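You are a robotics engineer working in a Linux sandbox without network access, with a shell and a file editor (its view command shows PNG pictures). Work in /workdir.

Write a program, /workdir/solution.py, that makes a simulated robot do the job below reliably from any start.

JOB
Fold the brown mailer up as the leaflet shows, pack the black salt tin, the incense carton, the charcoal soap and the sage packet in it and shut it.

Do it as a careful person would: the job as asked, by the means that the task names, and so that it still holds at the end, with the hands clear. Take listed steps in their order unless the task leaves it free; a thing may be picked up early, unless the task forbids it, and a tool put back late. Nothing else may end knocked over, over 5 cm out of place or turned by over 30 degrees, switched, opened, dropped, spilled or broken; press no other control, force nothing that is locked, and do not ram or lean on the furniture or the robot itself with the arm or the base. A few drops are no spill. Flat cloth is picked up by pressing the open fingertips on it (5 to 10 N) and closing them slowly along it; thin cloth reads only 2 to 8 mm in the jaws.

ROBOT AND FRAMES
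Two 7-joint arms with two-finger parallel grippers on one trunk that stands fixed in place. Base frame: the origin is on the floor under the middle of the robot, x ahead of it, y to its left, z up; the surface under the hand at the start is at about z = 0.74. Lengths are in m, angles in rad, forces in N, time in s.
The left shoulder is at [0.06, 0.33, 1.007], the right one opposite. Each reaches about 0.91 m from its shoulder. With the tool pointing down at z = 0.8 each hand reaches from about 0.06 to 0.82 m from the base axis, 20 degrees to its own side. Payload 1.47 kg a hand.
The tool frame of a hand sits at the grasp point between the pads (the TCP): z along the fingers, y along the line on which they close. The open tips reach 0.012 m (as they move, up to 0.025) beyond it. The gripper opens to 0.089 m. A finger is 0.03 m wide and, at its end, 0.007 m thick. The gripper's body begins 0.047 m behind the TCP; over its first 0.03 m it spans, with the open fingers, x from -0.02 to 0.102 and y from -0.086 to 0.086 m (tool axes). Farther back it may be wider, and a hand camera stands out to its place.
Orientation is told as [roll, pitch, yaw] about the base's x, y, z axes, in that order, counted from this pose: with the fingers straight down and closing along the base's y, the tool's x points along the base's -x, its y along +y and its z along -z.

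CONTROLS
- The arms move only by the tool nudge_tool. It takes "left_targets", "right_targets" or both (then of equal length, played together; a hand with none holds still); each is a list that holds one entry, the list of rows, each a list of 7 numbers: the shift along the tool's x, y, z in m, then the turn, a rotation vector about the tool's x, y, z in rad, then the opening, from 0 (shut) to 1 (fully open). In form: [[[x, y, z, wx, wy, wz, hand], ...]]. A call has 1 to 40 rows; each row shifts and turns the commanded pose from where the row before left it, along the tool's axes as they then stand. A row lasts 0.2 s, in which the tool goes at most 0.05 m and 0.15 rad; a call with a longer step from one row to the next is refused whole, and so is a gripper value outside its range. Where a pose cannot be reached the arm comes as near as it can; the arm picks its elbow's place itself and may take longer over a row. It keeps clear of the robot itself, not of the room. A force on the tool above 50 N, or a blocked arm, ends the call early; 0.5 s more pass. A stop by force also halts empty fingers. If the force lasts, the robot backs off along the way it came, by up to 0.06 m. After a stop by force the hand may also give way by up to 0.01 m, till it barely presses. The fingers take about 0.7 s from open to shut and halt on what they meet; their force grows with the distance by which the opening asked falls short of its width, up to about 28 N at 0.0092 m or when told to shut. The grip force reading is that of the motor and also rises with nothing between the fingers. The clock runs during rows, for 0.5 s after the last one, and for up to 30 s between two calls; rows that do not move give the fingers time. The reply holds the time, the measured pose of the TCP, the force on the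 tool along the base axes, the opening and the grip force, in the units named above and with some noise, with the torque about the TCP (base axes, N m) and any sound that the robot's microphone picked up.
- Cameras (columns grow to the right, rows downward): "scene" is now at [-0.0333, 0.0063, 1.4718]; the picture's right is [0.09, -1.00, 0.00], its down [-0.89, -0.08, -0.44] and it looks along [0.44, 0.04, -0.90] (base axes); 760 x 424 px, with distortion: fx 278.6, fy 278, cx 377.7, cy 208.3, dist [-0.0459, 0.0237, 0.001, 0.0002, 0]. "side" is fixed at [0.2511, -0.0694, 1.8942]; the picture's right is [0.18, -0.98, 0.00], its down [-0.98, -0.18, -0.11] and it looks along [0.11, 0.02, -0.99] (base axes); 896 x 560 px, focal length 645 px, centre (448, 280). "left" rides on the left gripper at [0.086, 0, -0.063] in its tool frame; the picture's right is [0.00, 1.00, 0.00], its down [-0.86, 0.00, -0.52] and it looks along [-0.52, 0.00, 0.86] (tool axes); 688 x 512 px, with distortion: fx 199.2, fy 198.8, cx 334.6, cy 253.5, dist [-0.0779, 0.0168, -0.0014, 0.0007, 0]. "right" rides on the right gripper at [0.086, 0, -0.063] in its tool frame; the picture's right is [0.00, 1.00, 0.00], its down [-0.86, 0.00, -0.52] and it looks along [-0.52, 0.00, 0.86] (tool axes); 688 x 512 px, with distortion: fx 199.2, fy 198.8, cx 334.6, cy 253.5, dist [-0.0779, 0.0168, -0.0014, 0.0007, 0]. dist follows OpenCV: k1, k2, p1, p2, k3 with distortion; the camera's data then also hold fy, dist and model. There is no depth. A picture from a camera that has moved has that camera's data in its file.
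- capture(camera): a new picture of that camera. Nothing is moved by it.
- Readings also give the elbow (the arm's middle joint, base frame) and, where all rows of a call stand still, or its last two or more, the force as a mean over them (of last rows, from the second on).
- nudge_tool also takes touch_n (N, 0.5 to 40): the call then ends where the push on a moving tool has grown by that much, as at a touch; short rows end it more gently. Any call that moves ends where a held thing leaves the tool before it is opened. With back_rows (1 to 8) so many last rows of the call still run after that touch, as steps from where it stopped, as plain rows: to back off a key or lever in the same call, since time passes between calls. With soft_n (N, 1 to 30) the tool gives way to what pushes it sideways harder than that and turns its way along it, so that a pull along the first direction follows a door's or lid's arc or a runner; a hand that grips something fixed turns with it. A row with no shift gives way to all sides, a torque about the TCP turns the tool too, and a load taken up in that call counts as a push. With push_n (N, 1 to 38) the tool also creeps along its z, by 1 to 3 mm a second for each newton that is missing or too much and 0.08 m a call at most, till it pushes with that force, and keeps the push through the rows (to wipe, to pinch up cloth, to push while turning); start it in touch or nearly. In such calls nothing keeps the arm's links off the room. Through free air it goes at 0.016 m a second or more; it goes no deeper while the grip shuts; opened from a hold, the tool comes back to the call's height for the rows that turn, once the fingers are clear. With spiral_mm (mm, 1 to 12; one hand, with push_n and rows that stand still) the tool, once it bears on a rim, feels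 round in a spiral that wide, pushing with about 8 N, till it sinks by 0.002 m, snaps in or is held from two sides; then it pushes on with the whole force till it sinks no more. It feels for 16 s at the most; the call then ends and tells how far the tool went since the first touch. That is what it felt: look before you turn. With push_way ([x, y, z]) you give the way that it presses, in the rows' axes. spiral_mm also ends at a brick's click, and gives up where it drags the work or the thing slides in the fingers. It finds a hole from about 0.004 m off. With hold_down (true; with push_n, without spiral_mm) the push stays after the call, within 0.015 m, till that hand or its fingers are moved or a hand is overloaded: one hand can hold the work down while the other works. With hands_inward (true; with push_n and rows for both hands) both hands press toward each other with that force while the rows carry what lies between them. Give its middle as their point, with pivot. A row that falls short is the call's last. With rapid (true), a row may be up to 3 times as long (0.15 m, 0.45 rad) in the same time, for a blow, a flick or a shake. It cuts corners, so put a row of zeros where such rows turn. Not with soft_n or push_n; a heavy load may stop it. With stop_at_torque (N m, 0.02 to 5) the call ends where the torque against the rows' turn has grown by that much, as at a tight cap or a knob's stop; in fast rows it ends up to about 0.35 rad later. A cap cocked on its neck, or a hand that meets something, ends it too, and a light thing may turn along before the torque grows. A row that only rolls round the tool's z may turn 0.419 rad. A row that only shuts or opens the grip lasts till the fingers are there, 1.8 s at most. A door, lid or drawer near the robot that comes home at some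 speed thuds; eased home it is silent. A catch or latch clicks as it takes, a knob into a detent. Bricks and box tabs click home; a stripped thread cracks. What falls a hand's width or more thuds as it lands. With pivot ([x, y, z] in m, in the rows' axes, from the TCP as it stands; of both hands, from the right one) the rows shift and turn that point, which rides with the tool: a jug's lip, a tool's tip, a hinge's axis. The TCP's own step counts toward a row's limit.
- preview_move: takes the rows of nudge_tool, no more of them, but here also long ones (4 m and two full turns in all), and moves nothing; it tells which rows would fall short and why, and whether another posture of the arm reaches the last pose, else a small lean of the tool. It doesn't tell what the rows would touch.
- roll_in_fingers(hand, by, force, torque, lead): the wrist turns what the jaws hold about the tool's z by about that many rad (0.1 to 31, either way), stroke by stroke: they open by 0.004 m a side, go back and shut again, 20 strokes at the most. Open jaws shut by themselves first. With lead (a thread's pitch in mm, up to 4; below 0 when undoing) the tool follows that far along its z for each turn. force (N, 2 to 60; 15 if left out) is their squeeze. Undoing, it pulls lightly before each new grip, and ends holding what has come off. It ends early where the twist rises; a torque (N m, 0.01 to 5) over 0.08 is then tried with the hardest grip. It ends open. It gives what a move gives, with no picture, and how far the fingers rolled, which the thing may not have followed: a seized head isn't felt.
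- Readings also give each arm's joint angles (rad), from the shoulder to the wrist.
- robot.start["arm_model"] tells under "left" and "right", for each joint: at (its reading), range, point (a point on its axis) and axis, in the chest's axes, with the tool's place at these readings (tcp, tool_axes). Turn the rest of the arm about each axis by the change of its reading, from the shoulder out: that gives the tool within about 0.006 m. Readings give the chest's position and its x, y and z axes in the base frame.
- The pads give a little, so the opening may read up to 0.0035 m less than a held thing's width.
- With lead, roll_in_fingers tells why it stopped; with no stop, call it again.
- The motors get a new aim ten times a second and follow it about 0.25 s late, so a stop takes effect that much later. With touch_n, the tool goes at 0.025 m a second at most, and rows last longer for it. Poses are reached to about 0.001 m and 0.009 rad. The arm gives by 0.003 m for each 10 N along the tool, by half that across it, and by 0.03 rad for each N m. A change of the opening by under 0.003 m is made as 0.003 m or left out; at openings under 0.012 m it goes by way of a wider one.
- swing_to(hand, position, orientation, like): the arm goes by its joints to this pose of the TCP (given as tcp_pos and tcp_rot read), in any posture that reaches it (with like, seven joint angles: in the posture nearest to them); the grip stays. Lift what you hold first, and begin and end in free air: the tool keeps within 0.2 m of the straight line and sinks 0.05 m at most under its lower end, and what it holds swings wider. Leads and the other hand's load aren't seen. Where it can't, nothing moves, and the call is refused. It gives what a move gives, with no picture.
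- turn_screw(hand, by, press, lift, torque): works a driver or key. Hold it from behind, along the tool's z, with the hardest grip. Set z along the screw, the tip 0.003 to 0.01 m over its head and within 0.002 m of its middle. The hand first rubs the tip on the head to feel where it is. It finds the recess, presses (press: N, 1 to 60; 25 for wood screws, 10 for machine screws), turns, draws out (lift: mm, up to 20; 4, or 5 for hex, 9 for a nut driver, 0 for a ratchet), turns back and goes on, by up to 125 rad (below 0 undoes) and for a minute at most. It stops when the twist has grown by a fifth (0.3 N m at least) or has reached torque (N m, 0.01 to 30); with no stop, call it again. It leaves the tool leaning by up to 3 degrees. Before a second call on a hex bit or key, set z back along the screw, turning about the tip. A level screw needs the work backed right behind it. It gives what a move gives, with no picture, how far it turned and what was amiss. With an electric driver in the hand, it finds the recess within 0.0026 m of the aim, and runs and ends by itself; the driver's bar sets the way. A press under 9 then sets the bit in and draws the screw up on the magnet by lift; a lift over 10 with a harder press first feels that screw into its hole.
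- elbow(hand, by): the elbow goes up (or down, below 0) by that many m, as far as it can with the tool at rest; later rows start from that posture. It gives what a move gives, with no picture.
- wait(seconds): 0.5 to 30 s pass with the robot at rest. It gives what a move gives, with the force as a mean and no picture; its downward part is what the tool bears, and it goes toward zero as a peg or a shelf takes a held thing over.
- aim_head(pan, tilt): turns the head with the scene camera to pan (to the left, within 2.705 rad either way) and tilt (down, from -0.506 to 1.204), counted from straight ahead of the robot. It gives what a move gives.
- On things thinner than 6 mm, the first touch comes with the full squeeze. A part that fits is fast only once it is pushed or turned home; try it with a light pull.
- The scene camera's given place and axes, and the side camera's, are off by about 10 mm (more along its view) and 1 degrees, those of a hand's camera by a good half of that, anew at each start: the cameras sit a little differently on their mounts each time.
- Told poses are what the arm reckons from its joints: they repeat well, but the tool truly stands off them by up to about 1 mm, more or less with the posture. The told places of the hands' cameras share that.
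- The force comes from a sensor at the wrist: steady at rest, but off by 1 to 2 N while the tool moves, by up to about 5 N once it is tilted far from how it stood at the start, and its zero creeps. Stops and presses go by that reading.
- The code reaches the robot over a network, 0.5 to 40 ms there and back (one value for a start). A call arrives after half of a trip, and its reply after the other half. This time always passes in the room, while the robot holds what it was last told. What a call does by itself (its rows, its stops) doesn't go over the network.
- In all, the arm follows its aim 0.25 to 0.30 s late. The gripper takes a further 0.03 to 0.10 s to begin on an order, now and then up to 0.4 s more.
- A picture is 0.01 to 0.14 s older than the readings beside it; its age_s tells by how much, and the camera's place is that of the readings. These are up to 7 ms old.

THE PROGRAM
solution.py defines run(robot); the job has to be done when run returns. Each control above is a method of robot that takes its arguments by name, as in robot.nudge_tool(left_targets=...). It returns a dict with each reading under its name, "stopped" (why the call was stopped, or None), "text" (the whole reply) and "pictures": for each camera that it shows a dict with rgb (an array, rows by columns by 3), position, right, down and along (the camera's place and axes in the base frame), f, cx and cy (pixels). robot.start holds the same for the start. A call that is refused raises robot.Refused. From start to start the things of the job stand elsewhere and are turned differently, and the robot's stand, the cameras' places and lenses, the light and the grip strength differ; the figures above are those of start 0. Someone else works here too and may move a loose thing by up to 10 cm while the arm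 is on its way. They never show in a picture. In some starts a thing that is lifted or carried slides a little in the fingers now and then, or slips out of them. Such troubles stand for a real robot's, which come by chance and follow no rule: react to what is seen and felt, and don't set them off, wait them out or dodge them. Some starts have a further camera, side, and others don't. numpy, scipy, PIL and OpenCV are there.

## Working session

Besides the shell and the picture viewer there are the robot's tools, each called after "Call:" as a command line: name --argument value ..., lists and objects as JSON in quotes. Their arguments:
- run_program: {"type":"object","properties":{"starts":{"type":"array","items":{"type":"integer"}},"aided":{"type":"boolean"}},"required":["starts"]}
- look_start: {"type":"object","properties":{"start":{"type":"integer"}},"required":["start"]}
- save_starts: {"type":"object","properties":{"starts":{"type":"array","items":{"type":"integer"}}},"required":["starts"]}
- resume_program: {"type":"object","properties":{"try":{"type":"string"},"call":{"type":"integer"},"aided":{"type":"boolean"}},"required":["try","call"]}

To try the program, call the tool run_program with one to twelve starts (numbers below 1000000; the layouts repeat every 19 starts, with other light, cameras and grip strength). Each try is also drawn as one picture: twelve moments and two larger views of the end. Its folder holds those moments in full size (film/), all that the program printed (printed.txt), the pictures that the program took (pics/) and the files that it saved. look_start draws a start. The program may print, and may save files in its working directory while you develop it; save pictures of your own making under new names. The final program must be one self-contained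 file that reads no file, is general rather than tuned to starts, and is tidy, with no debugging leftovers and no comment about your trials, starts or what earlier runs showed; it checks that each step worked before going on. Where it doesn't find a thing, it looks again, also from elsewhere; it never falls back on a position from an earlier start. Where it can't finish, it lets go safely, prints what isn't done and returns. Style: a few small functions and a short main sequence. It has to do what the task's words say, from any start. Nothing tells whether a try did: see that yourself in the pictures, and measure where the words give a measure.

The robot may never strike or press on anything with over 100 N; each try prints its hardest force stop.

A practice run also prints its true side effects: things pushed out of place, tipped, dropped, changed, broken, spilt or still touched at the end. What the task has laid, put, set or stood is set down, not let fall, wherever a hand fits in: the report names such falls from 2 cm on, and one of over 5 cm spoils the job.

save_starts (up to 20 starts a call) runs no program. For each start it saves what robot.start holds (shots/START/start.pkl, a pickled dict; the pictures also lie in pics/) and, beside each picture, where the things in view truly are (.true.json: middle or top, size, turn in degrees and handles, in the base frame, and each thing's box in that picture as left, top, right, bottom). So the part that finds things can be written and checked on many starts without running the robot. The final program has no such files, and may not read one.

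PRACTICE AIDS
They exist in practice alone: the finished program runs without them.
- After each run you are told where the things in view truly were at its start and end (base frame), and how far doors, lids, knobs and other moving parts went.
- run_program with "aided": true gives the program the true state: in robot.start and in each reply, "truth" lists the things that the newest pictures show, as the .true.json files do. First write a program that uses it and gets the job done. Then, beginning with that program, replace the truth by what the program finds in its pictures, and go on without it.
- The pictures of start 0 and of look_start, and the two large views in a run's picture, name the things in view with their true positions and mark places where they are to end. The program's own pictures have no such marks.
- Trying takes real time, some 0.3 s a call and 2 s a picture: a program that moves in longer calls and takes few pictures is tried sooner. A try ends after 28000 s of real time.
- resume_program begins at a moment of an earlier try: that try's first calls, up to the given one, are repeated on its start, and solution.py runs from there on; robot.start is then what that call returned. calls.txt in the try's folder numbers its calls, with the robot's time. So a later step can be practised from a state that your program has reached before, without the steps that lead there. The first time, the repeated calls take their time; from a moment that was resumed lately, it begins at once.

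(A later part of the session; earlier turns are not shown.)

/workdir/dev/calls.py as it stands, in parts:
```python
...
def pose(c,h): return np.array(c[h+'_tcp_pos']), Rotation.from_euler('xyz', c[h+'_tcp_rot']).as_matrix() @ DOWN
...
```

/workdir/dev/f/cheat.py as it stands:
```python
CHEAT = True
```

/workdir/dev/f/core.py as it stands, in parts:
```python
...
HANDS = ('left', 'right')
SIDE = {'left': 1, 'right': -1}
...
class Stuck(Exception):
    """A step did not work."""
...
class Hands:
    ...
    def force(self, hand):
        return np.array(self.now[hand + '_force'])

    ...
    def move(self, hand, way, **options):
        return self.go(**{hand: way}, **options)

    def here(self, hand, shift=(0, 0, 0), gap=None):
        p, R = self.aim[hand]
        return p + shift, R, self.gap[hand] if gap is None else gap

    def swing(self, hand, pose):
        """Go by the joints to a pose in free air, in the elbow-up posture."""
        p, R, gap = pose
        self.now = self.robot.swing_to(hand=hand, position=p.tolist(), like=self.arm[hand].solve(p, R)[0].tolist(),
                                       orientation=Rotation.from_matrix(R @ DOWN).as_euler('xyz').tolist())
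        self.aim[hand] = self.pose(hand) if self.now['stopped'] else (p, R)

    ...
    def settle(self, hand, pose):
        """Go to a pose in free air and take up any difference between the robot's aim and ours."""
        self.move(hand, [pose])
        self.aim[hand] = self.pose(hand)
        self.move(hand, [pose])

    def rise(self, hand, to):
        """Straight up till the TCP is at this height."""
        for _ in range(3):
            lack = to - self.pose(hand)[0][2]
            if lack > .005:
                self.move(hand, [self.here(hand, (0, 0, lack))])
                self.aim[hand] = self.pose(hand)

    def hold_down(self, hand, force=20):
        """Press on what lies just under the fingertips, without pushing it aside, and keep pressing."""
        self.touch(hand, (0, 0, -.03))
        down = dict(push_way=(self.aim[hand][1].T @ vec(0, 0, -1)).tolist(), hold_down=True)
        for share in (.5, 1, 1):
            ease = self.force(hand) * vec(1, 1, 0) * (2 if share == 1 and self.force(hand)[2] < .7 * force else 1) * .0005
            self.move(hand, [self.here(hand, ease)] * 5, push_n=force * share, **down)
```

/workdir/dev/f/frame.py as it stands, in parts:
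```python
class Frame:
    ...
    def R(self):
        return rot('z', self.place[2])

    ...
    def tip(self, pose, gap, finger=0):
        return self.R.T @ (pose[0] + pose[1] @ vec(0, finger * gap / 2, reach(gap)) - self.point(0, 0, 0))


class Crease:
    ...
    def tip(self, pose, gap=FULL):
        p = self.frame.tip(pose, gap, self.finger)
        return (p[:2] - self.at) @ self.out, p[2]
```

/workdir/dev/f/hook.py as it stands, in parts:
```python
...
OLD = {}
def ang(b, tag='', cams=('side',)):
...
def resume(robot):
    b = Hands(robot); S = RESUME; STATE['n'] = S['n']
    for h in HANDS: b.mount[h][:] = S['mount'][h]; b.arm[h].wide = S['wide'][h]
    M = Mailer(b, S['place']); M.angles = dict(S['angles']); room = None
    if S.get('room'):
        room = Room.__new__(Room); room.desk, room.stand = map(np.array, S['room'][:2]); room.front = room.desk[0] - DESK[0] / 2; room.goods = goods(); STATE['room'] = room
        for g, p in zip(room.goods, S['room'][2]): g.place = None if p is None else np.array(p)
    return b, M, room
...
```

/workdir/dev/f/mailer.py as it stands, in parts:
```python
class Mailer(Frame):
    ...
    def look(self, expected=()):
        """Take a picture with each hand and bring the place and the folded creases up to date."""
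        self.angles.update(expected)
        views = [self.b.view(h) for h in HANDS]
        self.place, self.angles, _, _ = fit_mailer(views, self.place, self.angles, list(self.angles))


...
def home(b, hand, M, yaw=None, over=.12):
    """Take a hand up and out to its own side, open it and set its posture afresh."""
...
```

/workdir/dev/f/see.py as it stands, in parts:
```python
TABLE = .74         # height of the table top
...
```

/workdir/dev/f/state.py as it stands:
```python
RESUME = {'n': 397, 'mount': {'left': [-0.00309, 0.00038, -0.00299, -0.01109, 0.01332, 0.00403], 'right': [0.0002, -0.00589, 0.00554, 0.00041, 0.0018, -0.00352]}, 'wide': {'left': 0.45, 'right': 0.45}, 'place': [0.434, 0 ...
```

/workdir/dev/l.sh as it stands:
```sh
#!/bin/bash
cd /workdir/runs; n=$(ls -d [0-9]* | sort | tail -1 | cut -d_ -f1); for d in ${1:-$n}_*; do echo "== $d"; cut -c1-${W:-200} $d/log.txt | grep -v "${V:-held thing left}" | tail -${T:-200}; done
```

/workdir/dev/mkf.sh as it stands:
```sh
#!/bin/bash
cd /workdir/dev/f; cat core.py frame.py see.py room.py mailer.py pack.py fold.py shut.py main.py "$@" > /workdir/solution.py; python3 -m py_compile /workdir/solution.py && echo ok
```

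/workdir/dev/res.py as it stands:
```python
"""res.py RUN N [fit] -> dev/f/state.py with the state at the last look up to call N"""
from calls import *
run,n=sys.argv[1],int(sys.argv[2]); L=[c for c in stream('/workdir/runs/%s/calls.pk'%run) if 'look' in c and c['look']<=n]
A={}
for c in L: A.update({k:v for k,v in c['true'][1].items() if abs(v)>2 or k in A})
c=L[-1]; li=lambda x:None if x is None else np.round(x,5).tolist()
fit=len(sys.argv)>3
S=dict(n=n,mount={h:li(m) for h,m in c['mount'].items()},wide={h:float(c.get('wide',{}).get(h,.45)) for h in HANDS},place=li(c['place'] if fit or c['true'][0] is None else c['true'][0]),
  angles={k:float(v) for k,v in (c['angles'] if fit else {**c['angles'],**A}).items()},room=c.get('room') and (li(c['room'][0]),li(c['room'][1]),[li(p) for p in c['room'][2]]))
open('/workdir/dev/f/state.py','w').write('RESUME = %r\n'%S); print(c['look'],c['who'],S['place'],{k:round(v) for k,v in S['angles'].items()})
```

Call:
resume_program --try "050_start1" --call 288 --aided true

```text
start 1: the program crashed; ended at 448 s after 40 calls; force stops 0; side effects: order box is still touched; picture: runs/055_start1/film.png
truly, at the start (base frame, m): brown mailer middle [0.419, -0.018, 0.741], turned -98.0 degrees; black salt tin middle [0.571, 0.159, 0.749], turned 100.0 degrees; brown mailer inside top [0.423, -0.019, 0.743], turned -98.0 degrees; incense carton middle [0.728, 0.147, 0.749], turned 42.0 degrees; charcoal soap middle [0.416, -0.448, 0.749], turned 25.0 degrees; sage packet middle [0.523, -0.347, 0.749], turned 99.0 degrees; brown mailer left lid wing middle [0.606, 0.063, 0.741], turned to 0.0 degrees (shut 90.0, open 0.0); brown mailer right inner wall middle [0.393, -0.21, 0.741], turned to 0.0 degrees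 (shut 90.0, open 0.0); brown mailer left back ear middle [0.52, 0.084, 0.741], turned to 0.0 degrees (shut 90.0, open 0.0); brown mailer right wall top middle [0.397, -0.177, 0.741], turned to 0.0 degrees (shut 90.0, open 0.0); brown mailer left inner wall middle [0.445, 0.174, 0.741], turned to 0.0 degrees (shut 90.0, open 0.0); brown mailer left wall top middle [0.44, 0.14, 0.741], turned to 0.0 degrees (shut 90.0, open 0.0); leaflet middle [0.716, -0.421, 0.873], turned -91.0 degrees; brown mailer right back ear middle [0.489, -0.144, 0.741], turned to 0.0 degrees (shut 90.0, open 0.0); brown mailer left outer wall middle [0.435, 0.106, 0.741], turned to -0.0 degrees (shut 90.0, open 0.0); brown mailer right outer wall middle [0.402, -0.142, 0.741], turned to -0.0 degrees (shut 90.0, open 0.0)
truly, at the end (base frame, m): brown mailer middle [0.435, 0.103, 0.741], turned -91.0 degrees; black salt tin middle [0.605, 0.272, 0.75], turned 109.0 degrees; brown mailer inside top [0.439, 0.103, 0.743], turned -91.0 degrees; incense carton middle [0.68, 0.319, 0.749], turned 42.0 degrees; charcoal soap middle [0.416, -0.448, 0.749], turned 25.0 degrees; sage packet middle [0.523, -0.347, 0.749], turned 99.0 degrees; brown mailer left inner wall middle [0.439, 0.297, 0.743], turned to -1.6 degrees (shut 90.0, open 0.0); brown mailer front wall middle [0.371, 0.104, 0.772], turned to 74.5 degrees (shut 90.0, open 0.0); brown mailer left wall top middle [0.438, 0.263, 0.742], turned to 3.2 degrees (shut 90.0, open 0.0); brown mailer right front ear middle [0.393, 0.011, 0.777], turned to 83.3 degrees (shut 90.0, open 0.0); brown mailer back wall middle [0.501, 0.102, 0.772], turned to 72.7 degrees (shut 90.0, open 0.0); brown mailer right back ear middle [0.476, 0.008, 0.778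], turned to 80.5 degrees (shut 90.0, open 0.0); brown mailer right outer wall middle [0.433, -0.022, 0.742], turned to 0.0 degrees (shut 90.0, open 0.0); brown mailer left outer wall middle [0.438, 0.228, 0.742], turned to 0.1 degrees (shut 90.0, open 0.0); brown mailer left front ear middle [0.396, 0.197, 0.777], turned to 82.0 degrees (shut 90.0, open 0.0); brown mailer lid middle [0.523, 0.101, 0.855], turned to 4.5 degrees (shut 90.0, open 0.0)
truly, parts that move: brown mailer left lid wing turns from 90 (shut) to 0 (open) degrees: 0 at the start, -1.1 to 0 on the way, -1.1 at the end; brown mailer right inner wall turns from 90 (shut) to 0 (open) degrees: 0 at the start, 0 to 0.2 on the way, 0.2 at the end; brown mailer left back ear turns from 90 (shut) to 0 (open) degrees: 0 at the start, 0 to 80.9 on the way, 80.9 at the end; brown mailer right wall top turns from 90 (shut) to 0 (open) degrees: 0 at the start, -0.3 to 0 on the way, -0.3 at the end; brown mailer left inner wall turns from 90 (shut) to 0 (open) degrees: 0 at the start, -1.6 to 14.7 on the way, -1.6 at the end; brown mailer left wall top turns from 90 (shut) to 0 (open) degrees: 0 at the start, -0.2 to 16.1 on the way, 3.2 at the end; brown mailer right back ear turns from 90 (shut) to 0 (open) degrees: 0 at the start, 0 to 80.5 on the way, 80.5 at the end; brown mailer left outer wall turns from 90 (shut) to 0 (open) degrees: -0 at the start, -0 to 7.9 on the way, 0.1 at the end
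Traceback (most recent call last):
  File "solution.py", line 1191, in run
    side_up(b, hand, M)
    ~~~~~~~^^^^^^^^^^^^
  File "solution.py", line 1150, in side_up
    if sum(OLD.get(hand + ' ' + k, 0) * w for k, w in (('wall', 2.3), ('rim', 1.2), ('lining', 1.1))) < 12: raise Stuck('low')
                                                                                                            ^^^^^^^^^^^^^^^^^^
<run_path>.Stuck: low
```

```bash
cd /workdir; dev/l.sh
```

```text
== 055_start1
305 side_up/hold e[ 0.9 -1.   0.2] rbe=80/96 rfe=83/102
316 6.0 [-0.1  5.   0.1] [ 0.435  0.103 -1.   ] back=72.7 front=74.5 lbe=80.9 lfe=82.0 ll=4.7 lr=4.8 lw=1.1 rbe=80.5 rfe=83.3
318 12.0 [-0.2  4.7  0.2]  ll=7.2 lr=7.4 lw=4.2
320 18.0 [0.  4.6 0.6]  ll=10.9 lr=11.3 lw=6.3
322 24.0 [-0.2  4.4  0.9]  ll=14.7 lr=16.1 lw=7.9
324 30.0 [-0.4 -0.1 -0.1]  ll=-1.6 lr=3.2 lw=0.1
326 30.0 [0.  0.1 0. ]  lid=4.5
326 pry slipped
328 pried  
```

```bash
cd /workdir
cat > dev/f/e.py <<'E'
def roll_in(b, hand, M):
    s = SIDE[hand]

    def at(d, z, gap, yaw=0):
        return M.pose((-.008, s * (.0932 + d), z), s * yaw, (0, 0), gap, -s)

    b.swing(hand, at(.135, .18, .03, 40))
    b.settle(hand, at(.135, .06, .03, 40))
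    b.move(hand, [at(.08, .075, .03, 30), at(.04, .095, .035, 15)], step=.01)
    b.clicks = 0
    for d, z in ((.008, .097), (-.009, .093), (-.021, .082), (-.028, .067), (-.028, .056), (-.027, .04), (-.027, .022), (-.027, .011)):
        b.move(hand, [at(d, z, np.interp(z, (.011, .04), (.03, .038)))], step=.004); ang(b, '%s %s %s' % (d, z, M.R.T @ b.force(hand)), (hand, 'side'))
    b.move(hand, [at(.0015 - g, .008 + .15 * g, g) for g in np.arange(.026, .008, -.001)]); ang(b, b.now[hand + '_opening'], (hand,))
    b.move(hand, [at(-.008, .009, .008)] * 4 + [at(-.0115, .009, .016)] + [at(-.0185, .009, .03)] * 4); ang(b, 'open', (hand,))
    b.rise(hand, TABLE + .11)
    b.settle(hand, at(-.004, .08, 0))
    b.hold_down(hand, 20); ang(b, b.clicks, (hand,))
    if not b.clicks:
        raise Stuck(f'the {hand} wall did not lock')
    M.angles.update({name: 90 for name in ('front', 'back', *(f'{hand} {p}' for p in ('wall', 'rim', 'lining', 'front ear', 'back ear')))})


def run(robot):
    b, M, room = resume(robot)
    roll_in(b, 'left', M)
    home(b, 'right', M, over=.17)
    M.look()
    roll_in(b, 'right', M)
    for hand in HANDS:
        home(b, hand, M, over=.17)
    M.look()
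E
dev/py dev/res.py 050_start1 397; dev/mkf.sh hook.py cheat.py state.py e.py
```

```text
396 fold_up/hold_ears [0.434, 0.102, -1.0] {'front': 91, 'left front ear': 82, 'right front ear': 86, 'tuck': 11, 'back': 90, 'lid': -1, 'left back ear': 81, 'right back ear': 84, 'left wall': 47, 'left rim': 9, 'left lining': 18, 'right wall': 34, 'right rim': 6, 'right lining': 18}
ok
```

Call:
resume_program --try "050_start1" --call 397 --aided true

```text
start 1: the program crashed; ended at 610 s after 40 calls; force stops 0; side effects: order box right front ear is still touched; order box right back ear is still touched; order box left inner is still touched; order box right dust is still touched; picture: runs/056_start1/film.png
truly, at the start (base frame, m): brown mailer middle [0.419, -0.018, 0.741], turned -98.0 degrees; black salt tin middle [0.571, 0.159, 0.749], turned 100.0 degrees; brown mailer inside top [0.423, -0.019, 0.743], turned -98.0 degrees; incense carton middle [0.728, 0.147, 0.749], turned 42.0 degrees; charcoal soap middle [0.416, -0.448, 0.749], turned 25.0 degrees; sage packet middle [0.523, -0.347, 0.749], turned 99.0 degrees; brown mailer left lid wing middle [0.606, 0.063, 0.741], turned to 0.0 degrees (shut 90.0, open 0.0); brown mailer right inner wall middle [0.393, -0.21, 0.741], turned to 0.0 degrees (shut 90.0, open 0.0); brown mailer left back ear middle [0.52, 0.084, 0.741], turned to 0.0 degrees (shut 90.0, open 0.0); brown mailer right wall top middle [0.397, -0.177, 0.741], turned to 0.0 degrees (shut 90.0, open 0.0); brown mailer left inner wall middle [0.445, 0.174, 0.741], turned to 0.0 degrees (shut 90.0, open 0.0); brown mailer left wall top middle [0.44, 0.14, 0.741], turned to 0.0 degrees (shut 90.0, open 0.0); leaflet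 middle [0.716, -0.421, 0.873], turned -91.0 degrees; brown mailer right back ear middle [0.489, -0.144, 0.741], turned to 0.0 degrees (shut 90.0, open 0.0); brown mailer left outer wall middle [0.435, 0.106, 0.741], turned to -0.0 degrees (shut 90.0, open 0.0); brown mailer right outer wall middle [0.402, -0.142, 0.741], turned to -0.0 degrees (shut 90.0, open 0.0)
truly, at the end (base frame, m): brown mailer middle [0.435, 0.102, 0.741], turned -91.0 degrees; black salt tin middle [0.605, 0.272, 0.75], turned 109.0 degrees; brown mailer inside top [0.439, 0.102, 0.743], turned -91.0 degrees; incense carton middle [0.68, 0.319, 0.749], turned 42.0 degrees; charcoal soap middle [0.416, -0.448, 0.749], turned 25.0 degrees; sage packet middle [0.523, -0.347, 0.749], turned 99.0 degrees; brown mailer left inner wall middle [0.437, 0.221, 0.794], turned to 77.4 degrees (shut 90.0, open 0.0); brown mailer right back ear middle [0.464, 0.01, 0.771], turned to 86.1 degrees (shut 90.0, open 0.0); brown mailer right front ear middle [0.403, 0.012, 0.771], turned to 87.5 degrees (shut 90.0, open 0.0); brown mailer right outer wall middle [0.432, -0.017, 0.759], turned to 34.5 degrees (shut 90.0, open 0.0); brown mailer left front ear middle [0.406, 0.194, 0.771], turned to 87.4 degrees (shut 90.0, open 0.0); brown mailer right wall top middle [0.432, -0.045, 0.78], turned to 6.5 degrees (shut 90.0, open 0.0); brown mailer left back ear middle [0.468, 0.193, 0.771], turned to 87.6 degrees (shut 90.0, open 0.0); brown mailer left lid wing middle [0.494, 0.206, 0.86], turned to -1.1 degrees (shut 90.0, open 0.0); brown mailer left wall top middle [0.438, 0.249, 0.779], turned to 48.8 degrees (shut 90.0, open 0.0); brown mailer left outer wall middle [0.437, 0.222, 0.759], turned to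 32.9 degrees (shut 90.0, open 0.0)
truly, parts that move: brown mailer left lid wing turns from 90 (shut) to 0 (open) degrees: 0 at the start, -1.1 to 0 on the way, -1.1 at the end; brown mailer right inner wall turns from 90 (shut) to 0 (open) degrees: 0 at the start, 0 to 39.7 on the way, 18.1 at the end; brown mailer left back ear turns from 90 (shut) to 0 (open) degrees: 0 at the start, 0 to 93.5 on the way, 87.6 at the end; brown mailer right wall top turns from 90 (shut) to 0 (open) degrees: 0 at the start, -0.3 to 17.8 on the way, 6.5 at the end; brown mailer left inner wall turns from 90 (shut) to 0 (open) degrees: 0 at the start, 0 to 109.6 on the way, 77.4 at the end; brown mailer left wall top turns from 90 (shut) to 0 (open) degrees: 0 at the start, -0.2 to 74.4 on the way, 48.8 at the end; brown mailer right back ear turns from 90 (shut) to 0 (open) degrees: 0 at the start, 0 to 86.1 on the way, 86.1 at the end; brown mailer left outer wall turns from 90 (shut) to 0 (open) degrees: -0 at the start, -0 to 91.3 on the way, 32.9 at the end
Traceback (most recent call last):
  File "solution.py", line 1157, in run
    roll_in(b, 'left', M)
    ~~~~~~~^^^^^^^^^^^^^^
  File "solution.py", line 1151, in roll_in
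    raise Stuck(f'the {hand} wall did not lock')
<run_path>.Stuck: the left wall did not lock
```

```bash
cd /workdir; dev/l.sh
```

```text
== 056_start1
404 0.008 0.097 [0.684 0.912 0.2  ] [ 0.434  0.102 -1.   ] back=90.0 front=91.1 ll=19.2 lr=10.9 lw=83.7 lg=-1.1 rbe=84.9 rfe=86.7 rl=18.1 rr=6.5 rw=34.1 rg=-1.1
407 -0.009 0.093 [0.083 1.002 0.4  ]  front=91.7 ll=23.5 lr=14.4 lw=90.4
410 -0.021 0.082 [-0.016  0.9    3.   ]  back=90.6 lfe=90.0 ll=35.9 lr=24.8
413 -0.028 0.067 [-0.112  0.698  2.9  ]  lbe=90.0 ll=38.4 lr=53.4
416 -0.028 0.056 [-0.993 -0.417  4.5  ]  front=91.1 ll=47.5 lr=67.9
419 -0.027 0.04 [ 0.021 -1.2    2.5  ]  ll=71.6 lr=70.3 lw=89.5
422 -0.027 0.022 [ 0.216 -0.896  1.3  ]  ll=81.2 lr=73.6
425 -0.027 0.011 [ 0.321 -1.195  0.1  ]  ll=85.0 lr=74.4
427 0.0103  ll=109.6 lr=69.2 lw=89.9
429 open  ll=101.5 lr=67.2 lw=89.3
437 0  back=91.1 front=91.7 lbe=87.6 lfe=87.4 ll=77.4 lr=48.8 lw=32.9
```

```bash
cd /workdir
python3 - <<'E'
p='dev/f/e.py'; s=open(p).read()
s=s.replace("((.008, .097), (-.009, .093), (-.021, .082), (-.028, .067), (-.028, .056), (-.027, .04), (-.027, .022), (-.027, .011))","((.008, .097), (-.009, .093), (-.018, .083), (-.019, .07), (-.018, .063), (-.018, .057), (-.024, .043), (-.027, .022), (-.027, .011))")
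s=s.replace("""    roll_in(b, 'left', M)
""","""    for i in range(4):
        b.move('right', [b.here('right', (0, 0, .0003 if i == 0 else .0008))] * 3); ang(b, '%s %s' % (M.tip(b.pose('right'), b.gap['right']), b.force('right')), ('right', 'side'))
        if max(OLD['front'], OLD['back']) < 90: break
    roll_in(b, 'left', M)
""").replace("(hand, 'side'))","(hand,))")
open(p,'w').write(s)
E
dev/mkf.sh hook.py cheat.py state.py e.py
```

```text
ok
```

Call:
resume_program --try "050_start1" --call 397 --aided true

```text
start 1: the program crashed; ended at 615 s after 46 calls; force stops 0; side effects: order box right front ear is still touched; order box right back ear is still touched; order box left roll is still touched; picture: runs/057_start1/film.png
truly, at the start (base frame, m): brown mailer middle [0.419, -0.018, 0.741], turned -98.0 degrees; black salt tin middle [0.571, 0.159, 0.749], turned 100.0 degrees; brown mailer inside top [0.423, -0.019, 0.743], turned -98.0 degrees; incense carton middle [0.728, 0.147, 0.749], turned 42.0 degrees; charcoal soap middle [0.416, -0.448, 0.749], turned 25.0 degrees; sage packet middle [0.523, -0.347, 0.749], turned 99.0 degrees; brown mailer left lid wing middle [0.606, 0.063, 0.741], turned to 0.0 degrees (shut 90.0, open 0.0); brown mailer right inner wall middle [0.393, -0.21, 0.741], turned to 0.0 degrees (shut 90.0, open 0.0); brown mailer left back ear middle [0.52, 0.084, 0.741], turned to 0.0 degrees (shut 90.0, open 0.0); brown mailer right wall top middle [0.397, -0.177, 0.741], turned to 0.0 degrees (shut 90.0, open 0.0); brown mailer left inner wall middle [0.445, 0.174, 0.741], turned to 0.0 degrees (shut 90.0, open 0.0); brown mailer left wall top middle [0.44, 0.14, 0.741], turned to 0.0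 degrees (shut 90.0, open 0.0); leaflet middle [0.716, -0.421, 0.873], turned -91.0 degrees; brown mailer right back ear middle [0.489, -0.144, 0.741], turned to 0.0 degrees (shut 90.0, open 0.0); brown mailer left outer wall middle [0.435, 0.106, 0.741], turned to -0.0 degrees (shut 90.0, open 0.0); brown mailer right outer wall middle [0.402, -0.142, 0.741], turned to -0.0 degrees (shut 90.0, open 0.0)
truly, at the end (base frame, m): brown mailer middle [0.435, 0.101, 0.741], turned -91.0 degrees; black salt tin middle [0.605, 0.272, 0.75], turned 109.0 degrees; brown mailer inside top [0.439, 0.101, 0.743], turned -91.0 degrees; incense carton middle [0.68, 0.319, 0.749], turned 42.0 degrees; charcoal soap middle [0.416, -0.448, 0.749], turned 25.0 degrees; sage packet middle [0.523, -0.347, 0.749], turned 99.0 degrees; brown mailer left wall top middle [0.437, 0.191, 0.806], turned to 70.0 degrees (shut 90.0, open 0.0); brown mailer right front ear middle [0.401, 0.01, 0.772], turned to 85.8 degrees (shut 90.0, open 0.0); brown mailer right back ear middle [0.465, 0.008, 0.772], turned to 84.3 degrees (shut 90.0, open 0.0); brown mailer left inner wall middle [0.437, 0.187, 0.776], turned to 108.3 degrees (shut 90.0, open 0.0); brown mailer left outer wall middle [0.437, 0.195, 0.773], turned to 89.8 degrees (shut 90.0, open 0.0); brown mailer right outer wall middle [0.432, -0.017, 0.76], turned to 36.6 degrees (shut 90.0, open 0.0); brown mailer left front ear middle [0.405, 0.192, 0.772], turned to 89.5 degrees (shut 90.0, open 0.0); brown mailer right wall top middle [0.432, -0.045, 0.782], turned to 6.5 degrees (shut 90.0, open 0.0); brown mailer left lid wing middle [0.495, 0.205, 0.86], turned to -1.1 degrees (shut 90.0, open 0.0); brown mailer right inner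 wall middle [0.431, -0.062, 0.811], turned to 18.0 degrees (shut 90.0, open 0.0)
truly, parts that move: brown mailer left lid wing turns from 90 (shut) to 0 (open) degrees: 0 at the start, -1.1 to 0 on the way, -1.1 at the end; brown mailer right inner wall turns from 90 (shut) to 0 (open) degrees: 0 at the start, 0 to 18.1 on the way, 18 at the end; brown mailer left back ear turns from 90 (shut) to 0 (open) degrees: 0 at the start, 0 to 89.5 on the way, 89.5 at the end; brown mailer right wall top turns from 90 (shut) to 0 (open) degrees: 0 at the start, 0 to 6.5 on the way, 6.5 at the end; brown mailer left inner wall turns from 90 (shut) to 0 (open) degrees: 0 at the start, 0 to 109.2 on the way, 108.3 at the end; brown mailer left wall top turns from 90 (shut) to 0 (open) degrees: 0 at the start, 0 to 98 on the way, 70 at the end; brown mailer right back ear turns from 90 (shut) to 0 (open) degrees: 0 at the start, 0 to 84.5 on the way, 84.3 at the end; brown mailer left outer wall turns from 90 (shut) to 0 (open) degrees: -0 at the start, -0 to 90.4 on the way, 89.8 at the end
Traceback (most recent call last):
  File "solution.py", line 1160, in run
    roll_in(b, 'left', M)
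    ~~~~~~~^^^^^^^^^^^^^^
  File "solution.py", line 1151, in roll_in
    raise Stuck(f'the {hand} wall did not lock')
<run_path>.Stuck: the left wall did not lock
```

```bash
cd /workdir; dev/l.sh
```

```text
== 057_start1
400 [ 0.003 -0.089  0.047] [-0.9  0.9 11.6] [ 0.434  0.102 -1.   ] back=89.4 front=90.7 rbe=84.3 rfe=86.0 rl=18.1 rr=6.5 rw=36.4 rg=-1.1 tuck=10.7
403 [ 0.003 -0.088  0.047] [-1.   1.  11.6]  
406 [ 0.002 -0.088  0.047] [-0.1  1.7  9.3]  
409 [ 0.002 -0.088  0.047] [-0.3  1.4  9.2]  
415 0.008 0.097 [-0.512  0.691  0.1  ]  ll=19.3 lr=11.0 lw=83.4 lg=-1.1
417 -0.009 0.093 [-1.019  1.082  0.7  ]  ll=24.0 lr=14.8 lw=90.4
419 -0.018 0.083 [0.081 1.102 2.8  ]  ll=33.8 lr=22.1
421 -0.019 0.07 [-0.689 -0.612  3.8  ]  lbe=89.4 lfe=89.5 ll=40.7 lr=46.1 lw=88.8
423 -0.018 0.063 [ 0.809 -0.486  3.4  ]  ll=40.1 lr=63.4 lw=86.7
425 -0.018 0.057 [-0.889 -0.616  3.2  ]  ll=37.4 lr=80.3
427 -0.024 0.043 [ 0.21  -0.596  2.4  ]  lr=97.8 lw=88.5
429 -0.027 0.022 [ 0.324 -1.395  1.9  ]  ll=55.3
431 -0.027 0.011 [-0.884 -0.916  1.4  ]  ll=61.1
433 0.0108  ll=109.2 lr=69.4 lw=89.9
435 open  
443 0  back=88.3 front=89.4 ll=108.3 lr=70.0 rw=36.6
```

```bash
cd /workdir
cat > dev/f/e.py <<'E'
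def roll_in(b, hand, M):
    s = SIDE[hand]

    def at(d, z, gap, yaw=0):
        return M.pose((-.008, s * (.0932 + d), z), s * yaw, (0, 0), gap, -s)

    b.swing(hand, at(.135, .18, .03, 40))
    b.settle(hand, at(.135, .06, .03, 40))
    b.move(hand, [at(.08, .075, .03, 30), at(.04, .095, .03, 15)], step=.01)
    b.clicks = 0
    for d, z in ((.008, .097), (-.009, .093), (-.018, .083), (-.018, .057), (-.024, .043), (-.027, .022), (-.027, .013)):
        b.move(hand, [at(d, z, .03)], step=.004); ang(b, '%s %s %s' % (d, z, M.R.T @ b.force(hand)), (hand,))
    b.move(hand, [at(.0015 - g, .013, g) for g in np.arange(.03, .013, -.002)]); ang(b, b.now[hand + '_opening'], (hand,))
    b.move(hand, [at(-.0049, .013, .003)] * 5); ang(b, '%s %s %s' % (b.now[hand + '_opening'], b.now[hand + '_gripper_force'], M.R.T @ b.force(hand)), (hand,))
    b.move(hand, [at(-.0049, .004, .003)], step=.001); ang(b, '%s %s %s' % (b.now[hand + '_opening'], b.now[hand + '_gripper_force'], M.R.T @ b.force(hand)), (hand,))
    b.move(hand, [at(-.0185, .009, .03)] * 4); ang(b, 'open', (hand,))
    b.rise(hand, TABLE + .11)
    b.settle(hand, at(-.004, .08, 0)); ang(b, 'up', (hand,))
    b.hold_down(hand, 20); ang(b, b.clicks, (hand,))
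    if not b.clicks:
        raise Stuck(f'the {hand} wall did not lock')
    M.angles.update({name: 90 for name in ('front', 'back', *(f'{hand} {p}' for p in ('wall', 'rim', 'lining', 'front ear', 'back ear')))})


def run(robot):
    b, M, room = resume(robot)
    roll_in(b, 'left', M)
    home(b, 'right', M, over=.17)
    M.look()
    roll_in(b, 'right', M)
    for hand in HANDS:
        home(b, hand, M, over=.17)
    M.look()
E
dev/mkf.sh hook.py cheat.py state.py e.py
```

```text
ok
```

Call:
resume_program --try "050_start1" --call 397 --aided true

```text
start 1: the program crashed; ended at 607 s after 35 calls; force stops 0; side effects: order box right front ear is still touched; order box left front ear is still touched; order box right back ear is still touched; order box lid is still touched; order box left inner is still touched; picture: runs/058_start1/film.png
truly, at the start (base frame, m): brown mailer middle [0.419, -0.018, 0.741], turned -98.0 degrees; black salt tin middle [0.571, 0.159, 0.749], turned 100.0 degrees; brown mailer inside top [0.423, -0.019, 0.743], turned -98.0 degrees; incense carton middle [0.728, 0.147, 0.749], turned 42.0 degrees; charcoal soap middle [0.416, -0.448, 0.749], turned 25.0 degrees; sage packet middle [0.523, -0.347, 0.749], turned 99.0 degrees; brown mailer left lid wing middle [0.606, 0.063, 0.741], turned to 0.0 degrees (shut 90.0, open 0.0); brown mailer right inner wall middle [0.393, -0.21, 0.741], turned to 0.0 degrees (shut 90.0, open 0.0); brown mailer left back ear middle [0.52, 0.084, 0.741], turned to 0.0 degrees (shut 90.0, open 0.0); brown mailer right wall top middle [0.397, -0.177, 0.741], turned to 0.0 degrees (shut 90.0, open 0.0); brown mailer left inner wall middle [0.445, 0.174, 0.741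], turned to 0.0 degrees (shut 90.0, open 0.0); brown mailer left wall top middle [0.44, 0.14, 0.741], turned to 0.0 degrees (shut 90.0, open 0.0); leaflet middle [0.716, -0.421, 0.873], turned -91.0 degrees; brown mailer right back ear middle [0.489, -0.144, 0.741], turned to 0.0 degrees (shut 90.0, open 0.0); brown mailer left outer wall middle [0.435, 0.106, 0.741], turned to -0.0 degrees (shut 90.0, open 0.0); brown mailer right outer wall middle [0.402, -0.142, 0.741], turned to -0.0 degrees (shut 90.0, open 0.0)
truly, at the end (base frame, m): brown mailer middle [0.436, 0.102, 0.741], turned -91.0 degrees; black salt tin middle [0.605, 0.272, 0.75], turned 109.0 degrees; brown mailer inside top [0.44, 0.102, 0.743], turned -91.0 degrees; incense carton middle [0.68, 0.319, 0.749], turned 42.0 degrees; charcoal soap middle [0.416, -0.448, 0.749], turned 25.0 degrees; sage packet middle [0.523, -0.347, 0.749], turned 99.0 degrees; brown mailer left inner wall middle [0.438, 0.225, 0.789], turned to 78.0 degrees (shut 90.0, open 0.0); brown mailer right back ear middle [0.464, 0.01, 0.771], turned to 86.5 degrees (shut 90.0, open 0.0); brown mailer right front ear middle [0.403, 0.012, 0.771], turned to 87.8 degrees (shut 90.0, open 0.0); brown mailer left front ear middle [0.407, 0.194, 0.771], turned to 88.1 degrees (shut 90.0, open 0.0); brown mailer right outer wall middle [0.433, -0.017, 0.76], turned to 35.2 degrees (shut 90.0, open 0.0); brown mailer left back ear middle [0.468, 0.193, 0.771], turned to 87.0 degrees (shut 90.0, open 0.0); brown mailer right wall top middle [0.432, -0.045, 0.78], turned to 6.5 degrees (shut 90.0, open 0.0); brown mailer left outer wall middle [0.438, 0.224, 0.756], turned to 26.3 degrees (shut 90.0, open 0.0); brown mailer right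 inner wall middle [0.432, -0.063, 0.809], turned to 18.1 degrees (shut 90.0, open 0.0); brown mailer left lid wing middle [0.495, 0.206, 0.86], turned to -1.1 degrees (shut 90.0, open 0.0)
truly, parts that move: brown mailer left lid wing turns from 90 (shut) to 0 (open) degrees: 0 at the start, -1.1 to 0 on the way, -1.1 at the end; brown mailer right inner wall turns from 90 (shut) to 0 (open) degrees: 0 at the start, 0 to 18.1 on the way, 18.1 at the end; brown mailer left back ear turns from 90 (shut) to 0 (open) degrees: 0 at the start, 0 to 89.6 on the way, 87 at the end; brown mailer right wall top turns from 90 (shut) to 0 (open) degrees: 0 at the start, 0 to 6.5 on the way, 6.5 at the end; brown mailer left inner wall turns from 90 (shut) to 0 (open) degrees: 0 at the start, 0 to 110.8 on the way, 78 at the end; brown mailer left wall top turns from 90 (shut) to 0 (open) degrees: 0 at the start, 0 to 80.9 on the way, 45.6 at the end; brown mailer right back ear turns from 90 (shut) to 0 (open) degrees: 0 at the start, 0 to 86.5 on the way, 86.5 at the end; brown mailer left outer wall turns from 90 (shut) to 0 (open) degrees: -0 at the start, -0 to 90.4 on the way, 26.3 at the end
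Traceback (most recent call last):
  File "solution.py", line 1159, in run
    roll_in(b, 'left', M)
    ~~~~~~~^^^^^^^^^^^^^^
  File "solution.py", line 1153, in roll_in
    raise Stuck(f'the {hand} wall did not lock')
<run_path>.Stuck: the left wall did not lock
```

```bash
cd /workdir; dev/l.sh
```

```text
== 058_start1
403 0.008 0.097 [-0.105  0.298  0.6  ] [ 0.434  0.102 -1.   ] back=90.0 front=91.1 ll=19.2 lr=10.9 lw=83.6 lg=-1.1 rbe=84.9 rfe=86.7 rl=18.1 rr=6.5 rw=34.1 rg=-1.1
405 -0.009 0.093 [0.682 1.012 0.4  ]  front=91.7 ll=23.5 lr=14.4 lw=90.4
407 -0.018 0.083 [0.291 0.505 3.6  ]  back=90.6 ll=35.0 lr=23.1
409 -0.018 0.057 [-0.795 -0.314  4.1  ]  front=91.1 lbe=89.3 lfe=89.3 ll=40.6 lr=79.1 lw=86.2
411 -0.024 0.043 [ 0.31  -0.595  3.2  ]  ll=57.2 lr=80.9 lw=87.1
413 -0.027 0.022 [0.477 1.309 3.   ]  ll=75.5 lr=78.4 lw=88.2
415 -0.027 0.013 [ 0.528 -1.591  1.2  ]  ll=81.6 lr=77.2
417 0.0167  ll=98.6 lr=73.6 lw=89.3
419 0.0092 16.2 [-0.11   0.598  2.4  ]  ll=110.8 lr=69.3 lw=90.0
421 0.0092 17.2 [-7.167  3.775 19.7  ]  
423 open  ll=101.3 lr=67.7 lw=89.2
427 up  back=91.1 front=92.3 lfe=88.0 ll=66.2 lr=45.6 rbe=86.5 rfe=87.8
432 0 [ 0.436  0.102 -1.   ] lbe=87.0 ll=78.0 lw=26.3
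```

```bash
cd /workdir; wc -l dev/f/*.py; cat dev/mkf.sh
```

```text
    1 dev/f/cheat.py
  173 dev/f/core.py
   33 dev/f/e.py
  199 dev/f/fold.py
   40 dev/f/frame.py
  113 dev/f/hook.py
   87 dev/f/mailer.py
   19 dev/f/main.py
   93 dev/f/pack.py
  126 dev/f/room.py
  194 dev/f/see.py
   86 dev/f/shut.py
    1 dev/f/state.py
 1165 total
#!/bin/bash
cd /workdir/dev/f; cat core.py frame.py see.py room.py mailer.py pack.py fold.py shut.py main.py "$@" > /workdir/solution.py; python3 -m py_compile /workdir/solution.py && echo ok
```

```bash
cd /workdir/dev/f; cat core.py frame.py
```

```text
from itertools import permutations

import cv2
import numpy as np
from scipy.optimize import least_squares
from scipy.spatial import cKDTree
from scipy.spatial.transform import Rotation

HANDS = ('left', 'right')
SIDE = {'left': 1, 'right': -1}
OTHER = {'left': 'right', 'right': 'left'}
OUT = {'left': -90, 'right': 90}    # yaw at which a hand's camera is on its outer side
DOWN = np.diag([-1., 1., -1.])      # tool axes with the fingers straight down
FULL = 0.0888                       # widest opening


class Stuck(Exception):
    """A step did not work."""


def vec(*v):
    return np.array(v, float)


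def rot(axis, deg):
    return Rotation.from_euler(axis, deg, degrees=True).as_matrix()


def rotvec(R):
    return Rotation.from_matrix(R).as_rotvec()


def turned(v):
    return Rotation.from_rotvec(v).as_matrix()


def reach(gap):
    """How far the fingertips stand beyond the TCP at this opening."""
    return np.sqrt(.055 ** 2 - (gap / 2 - .0089) ** 2) - .0299


class Arm:
    """Kinematics of one arm, from the robot's own model."""

    def __init__(self, model, chest):
        self.at, self.range = np.array(model['at']), np.array(model['range'])
        self.points = np.array(model['point']) + chest
        self.axes = np.array(model['axis']) / np.linalg.norm(model['axis'], axis=1)[:, None]
        self.tcp = np.array(model['tcp']) + chest
        self.R = Rotation.from_matrix(np.array(model['tool_axes']).T).as_matrix()
        self.wide = .37     # how far out to its side the elbow may go

    def forward(self, q):
        R, t, points, axes = np.eye(3), np.zeros(3), [], []
        for point, axis, Q in zip(self.points, self.axes, turned(self.axes * (q - self.at)[:, None])):
            points.append(R @ point + t)
            axes.append(R @ axis)
            t, R = t + R @ (point - Q @ point), R @ Q
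        p, points, axes = R @ self.tcp + t, np.array(points), np.array(axes)
        return p, R @ self.R, np.vstack([np.cross(axes, p - points).T, axes.T]), points

    def solve(self, p, R):
        """Joint angles for a pose, with the elbow up and not too far out; and how badly they do."""
        way, out = p - R[:, 2] * .2 - self.points[0], vec(0, np.sign(self.points[0][1]), 0)
        q = vec(np.arctan2(way[1], way[0]) * self.axes[0][2], 0, 0, 2.2, 0, 1, 0)
        q[6] = rotvec(self.forward(q)[1].T @ R)[2] * np.sign(self.axes[6] @ self.R[:, 2])
        for upright in (True, False):
            for _ in range(60):
                a, B, J, points = self.forward(q)
                err = np.r_[p - a, .3 * rotvec(R @ B.T), -q[2] if upright else self.wide - points[3] @ out]
                if np.abs(err).max() < 1e-4:
                    break
                elbow = np.eye(7)[2] if upright else np.cross(J[3:].T, points[3] - points) @ out * (np.arange(7) < 3)
                J = np.vstack([J[:3], .3 * J[3:], elbow])
                step = J.T @ np.linalg.solve(J @ J.T + 2e-4 * np.eye(7), err)
                q += step * min(1, .4 / np.abs(step).max())
            if points[3] @ out < self.wide:
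                break
        q[[4, 6]] = (q[[4, 6]] + np.pi) % (2 * np.pi) - np.pi
        margin = np.minimum(q - self.range[:, 0], self.range[:, 1] - q)
        return q, np.abs(err).max() + .1 * np.maximum(0, .2 - margin).sum()


class Hands:
    """Both hands, moved by absolute poses (position, axes, opening) in the base frame."""

    def __init__(self, robot):
        self.robot, self.now = robot, robot.start
        chest = np.array(robot.start['chest position'])
        self.arm = {h: Arm(robot.start['arm_model'][h], chest) for h in HANDS}
        self.aim = {h: self.pose(h) for h in HANDS}
        self.gap = {h: self.now[h + '_opening'] for h in HANDS}
        self.mount = {h: np.zeros(6) for h in HANDS}
        self.clicks = 0

    def view(self, hand):
        return View(self.robot.capture(camera=hand)['pictures'][hand], self.mount[hand])

    def pose(self, hand):
        R = Rotation.from_euler('xyz', self.now[hand + '_tcp_rot']).as_matrix() @ DOWN
        return np.array(self.now[hand + '_tcp_pos']), R

    def force(self, hand):
        return np.array(self.now[hand + '_force'])

    def rows(self, hand, way, step, turn):
        (p, R), gap, out = self.aim[hand], self.gap[hand], []
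        for q, Q, g in way:
            spin = rotvec(R.T @ Q)
            n = int(max(1, np.ceil(np.linalg.norm(q - p) / step - 1e-6), np.ceil(np.linalg.norm(spin) / turn)))
            out += [(p + (q - p) * t, R @ turned(spin * t), gap + (g - gap) * t) for t in np.arange(1, n + 1) / n]
            p, R, gap = q, Q, g
        return out

    def go(self, step=.04, turn=.13, left=None, right=None, **options):
        """Lead one or both hands through lists of poses; True if the call was stopped early."""
        ways = {h: self.rows(h, w, step, turn) for h, w in zip(HANDS, (left, right)) if w}
        count = max(map(len, ways.values()))
        for first in range(0, count, 40):
            targets = {}
            for hand, way in ways.items():
                (p, R), rows = self.aim[hand], []
                for q, Q, gap in (way + way[-1:] * (count - len(way)))[first:first + 40]:
                    rows.append([*(R.T @ (q - p)), *rotvec(R.T @ Q), np.clip(gap / FULL, 0, 1)])
                    p, R = q, Q
                self.aim[hand], self.gap[hand] = (p, R), gap
                targets[hand + '_targets'] = [np.array(rows).tolist()]
            self.now = self.robot.nudge_tool(**targets, **options)
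            self.clicks += str(self.now.get('heard')).count('click')
            if self.now['stopped'] or 'push_n' in options:
                self.aim.update({h: self.pose(h) for h in ways})
            if self.now['stopped']:
                return True
        return False

    def move(self, hand, way, **options):
        return self.go(**{hand: way}, **options)

    def here(self, hand, shift=(0, 0, 0), gap=None):
        p, R = self.aim[hand]
        return p + shift, R, self.gap[hand] if gap is None else gap

    def swing(self, hand, pose):
        """Go by the joints to a pose in free air, in the elbow-up posture."""
        p, R, gap = pose
        self.now = self.robot.swing_to(hand=hand, position=p.tolist(), like=self.arm[hand].solve(p, R)[0].tolist(),
                                       orientation=Rotation.from_matrix(R @ DOWN).as_euler('xyz').tolist())
        self.aim[hand] = self.pose(hand) if self.now['stopped'] else (p, R)

    def touch(self, hand, shift, force=3, step=.04):
        return self.move(hand, [self.here(hand, shift)], touch_n=force, step=step)

    def settle(self, hand, pose):
        """Go to a pose in free air and take up any difference between the robot's aim and ours."""
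        self.move(hand, [pose])
        self.aim[hand] = self.pose(hand)
        self.move(hand, [pose])

    def rise(self, hand, to):
        """Straight up till the TCP is at this height."""
        for _ in range(3):
            lack = to - self.pose(hand)[0][2]
            if lack > .005:
                self.move(hand, [self.here(hand, (0, 0, lack))])
                self.aim[hand] = self.pose(hand)

    def hold_down(self, hand, force=20):
        """Press on what lies just under the fingertips, without pushing it aside, and keep pressing."""
        self.touch(hand, (0, 0, -.03))
        down = dict(push_way=(self.aim[hand][1].T @ vec(0, 0, -1)).tolist(), hold_down=True)
        for share in (.5, 1, 1):
            ease = self.force(hand) * vec(1, 1, 0) * (2 if share == 1 and self.force(hand)[2] < .7 * force else 1) * .0005
            self.move(hand, [self.here(hand, ease)] * 5, push_n=force * share, **down)


class Frame:
    """Axes u, v, z at a place (x, y, yaw) on the table."""

    def __init__(self, place):
        self.place = np.array(place, float)

    @property
    def R(self):
        return rot('z', self.place[2])

    def point(self, u, v, z):
        return vec(*self.place[:2], TABLE) + self.R @ vec(u, v, z)

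    def pose(self, at, yaw=0, lean=(0, 0), gap=0., finger=0):
        """The pose that puts a fingertip (-1, 1, or 0 for between them) at a point; the wrist leans toward u, v."""
        R = self.R @ turned(np.radians([-lean[1], lean[0], 0])) @ rot('z', yaw) @ DOWN
        return self.point(*at) - R @ vec(0, finger * gap / 2, reach(gap)), R, gap

    def tip(self, pose, gap, finger=0):
        return self.R.T @ (pose[0] + pose[1] @ vec(0, finger * gap / 2, reach(gap)) - self.point(0, 0, 0))


class Crease:
    """A level crease of the mailer, worked by the outer finger of a hand that closes across it."""

    def __init__(self, frame, at, out, yaw):
        self.frame, self.at, self.out, self.yaw = frame, vec(*at), vec(*out), yaw
        self.finger = np.sign(rot('z', yaw)[:2, 1] @ self.out)

    def place(self, d, z, lean=3, gap=FULL):
        return self.frame.pose((*(self.at + self.out * d), z), self.yaw, self.out * lean, gap, self.finger)

    def arc(self, r, deg, lean=3, gap=FULL, z=0.):
        return self.place(r * np.cos(np.radians(deg)), z + r * np.sin(np.radians(deg)), lean, gap)

    def tip(self, pose, gap=FULL):
        p = self.frame.tip(pose, gap, self.finger)
        return (p[:2] - self.at) @ self.out, p[2]
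```

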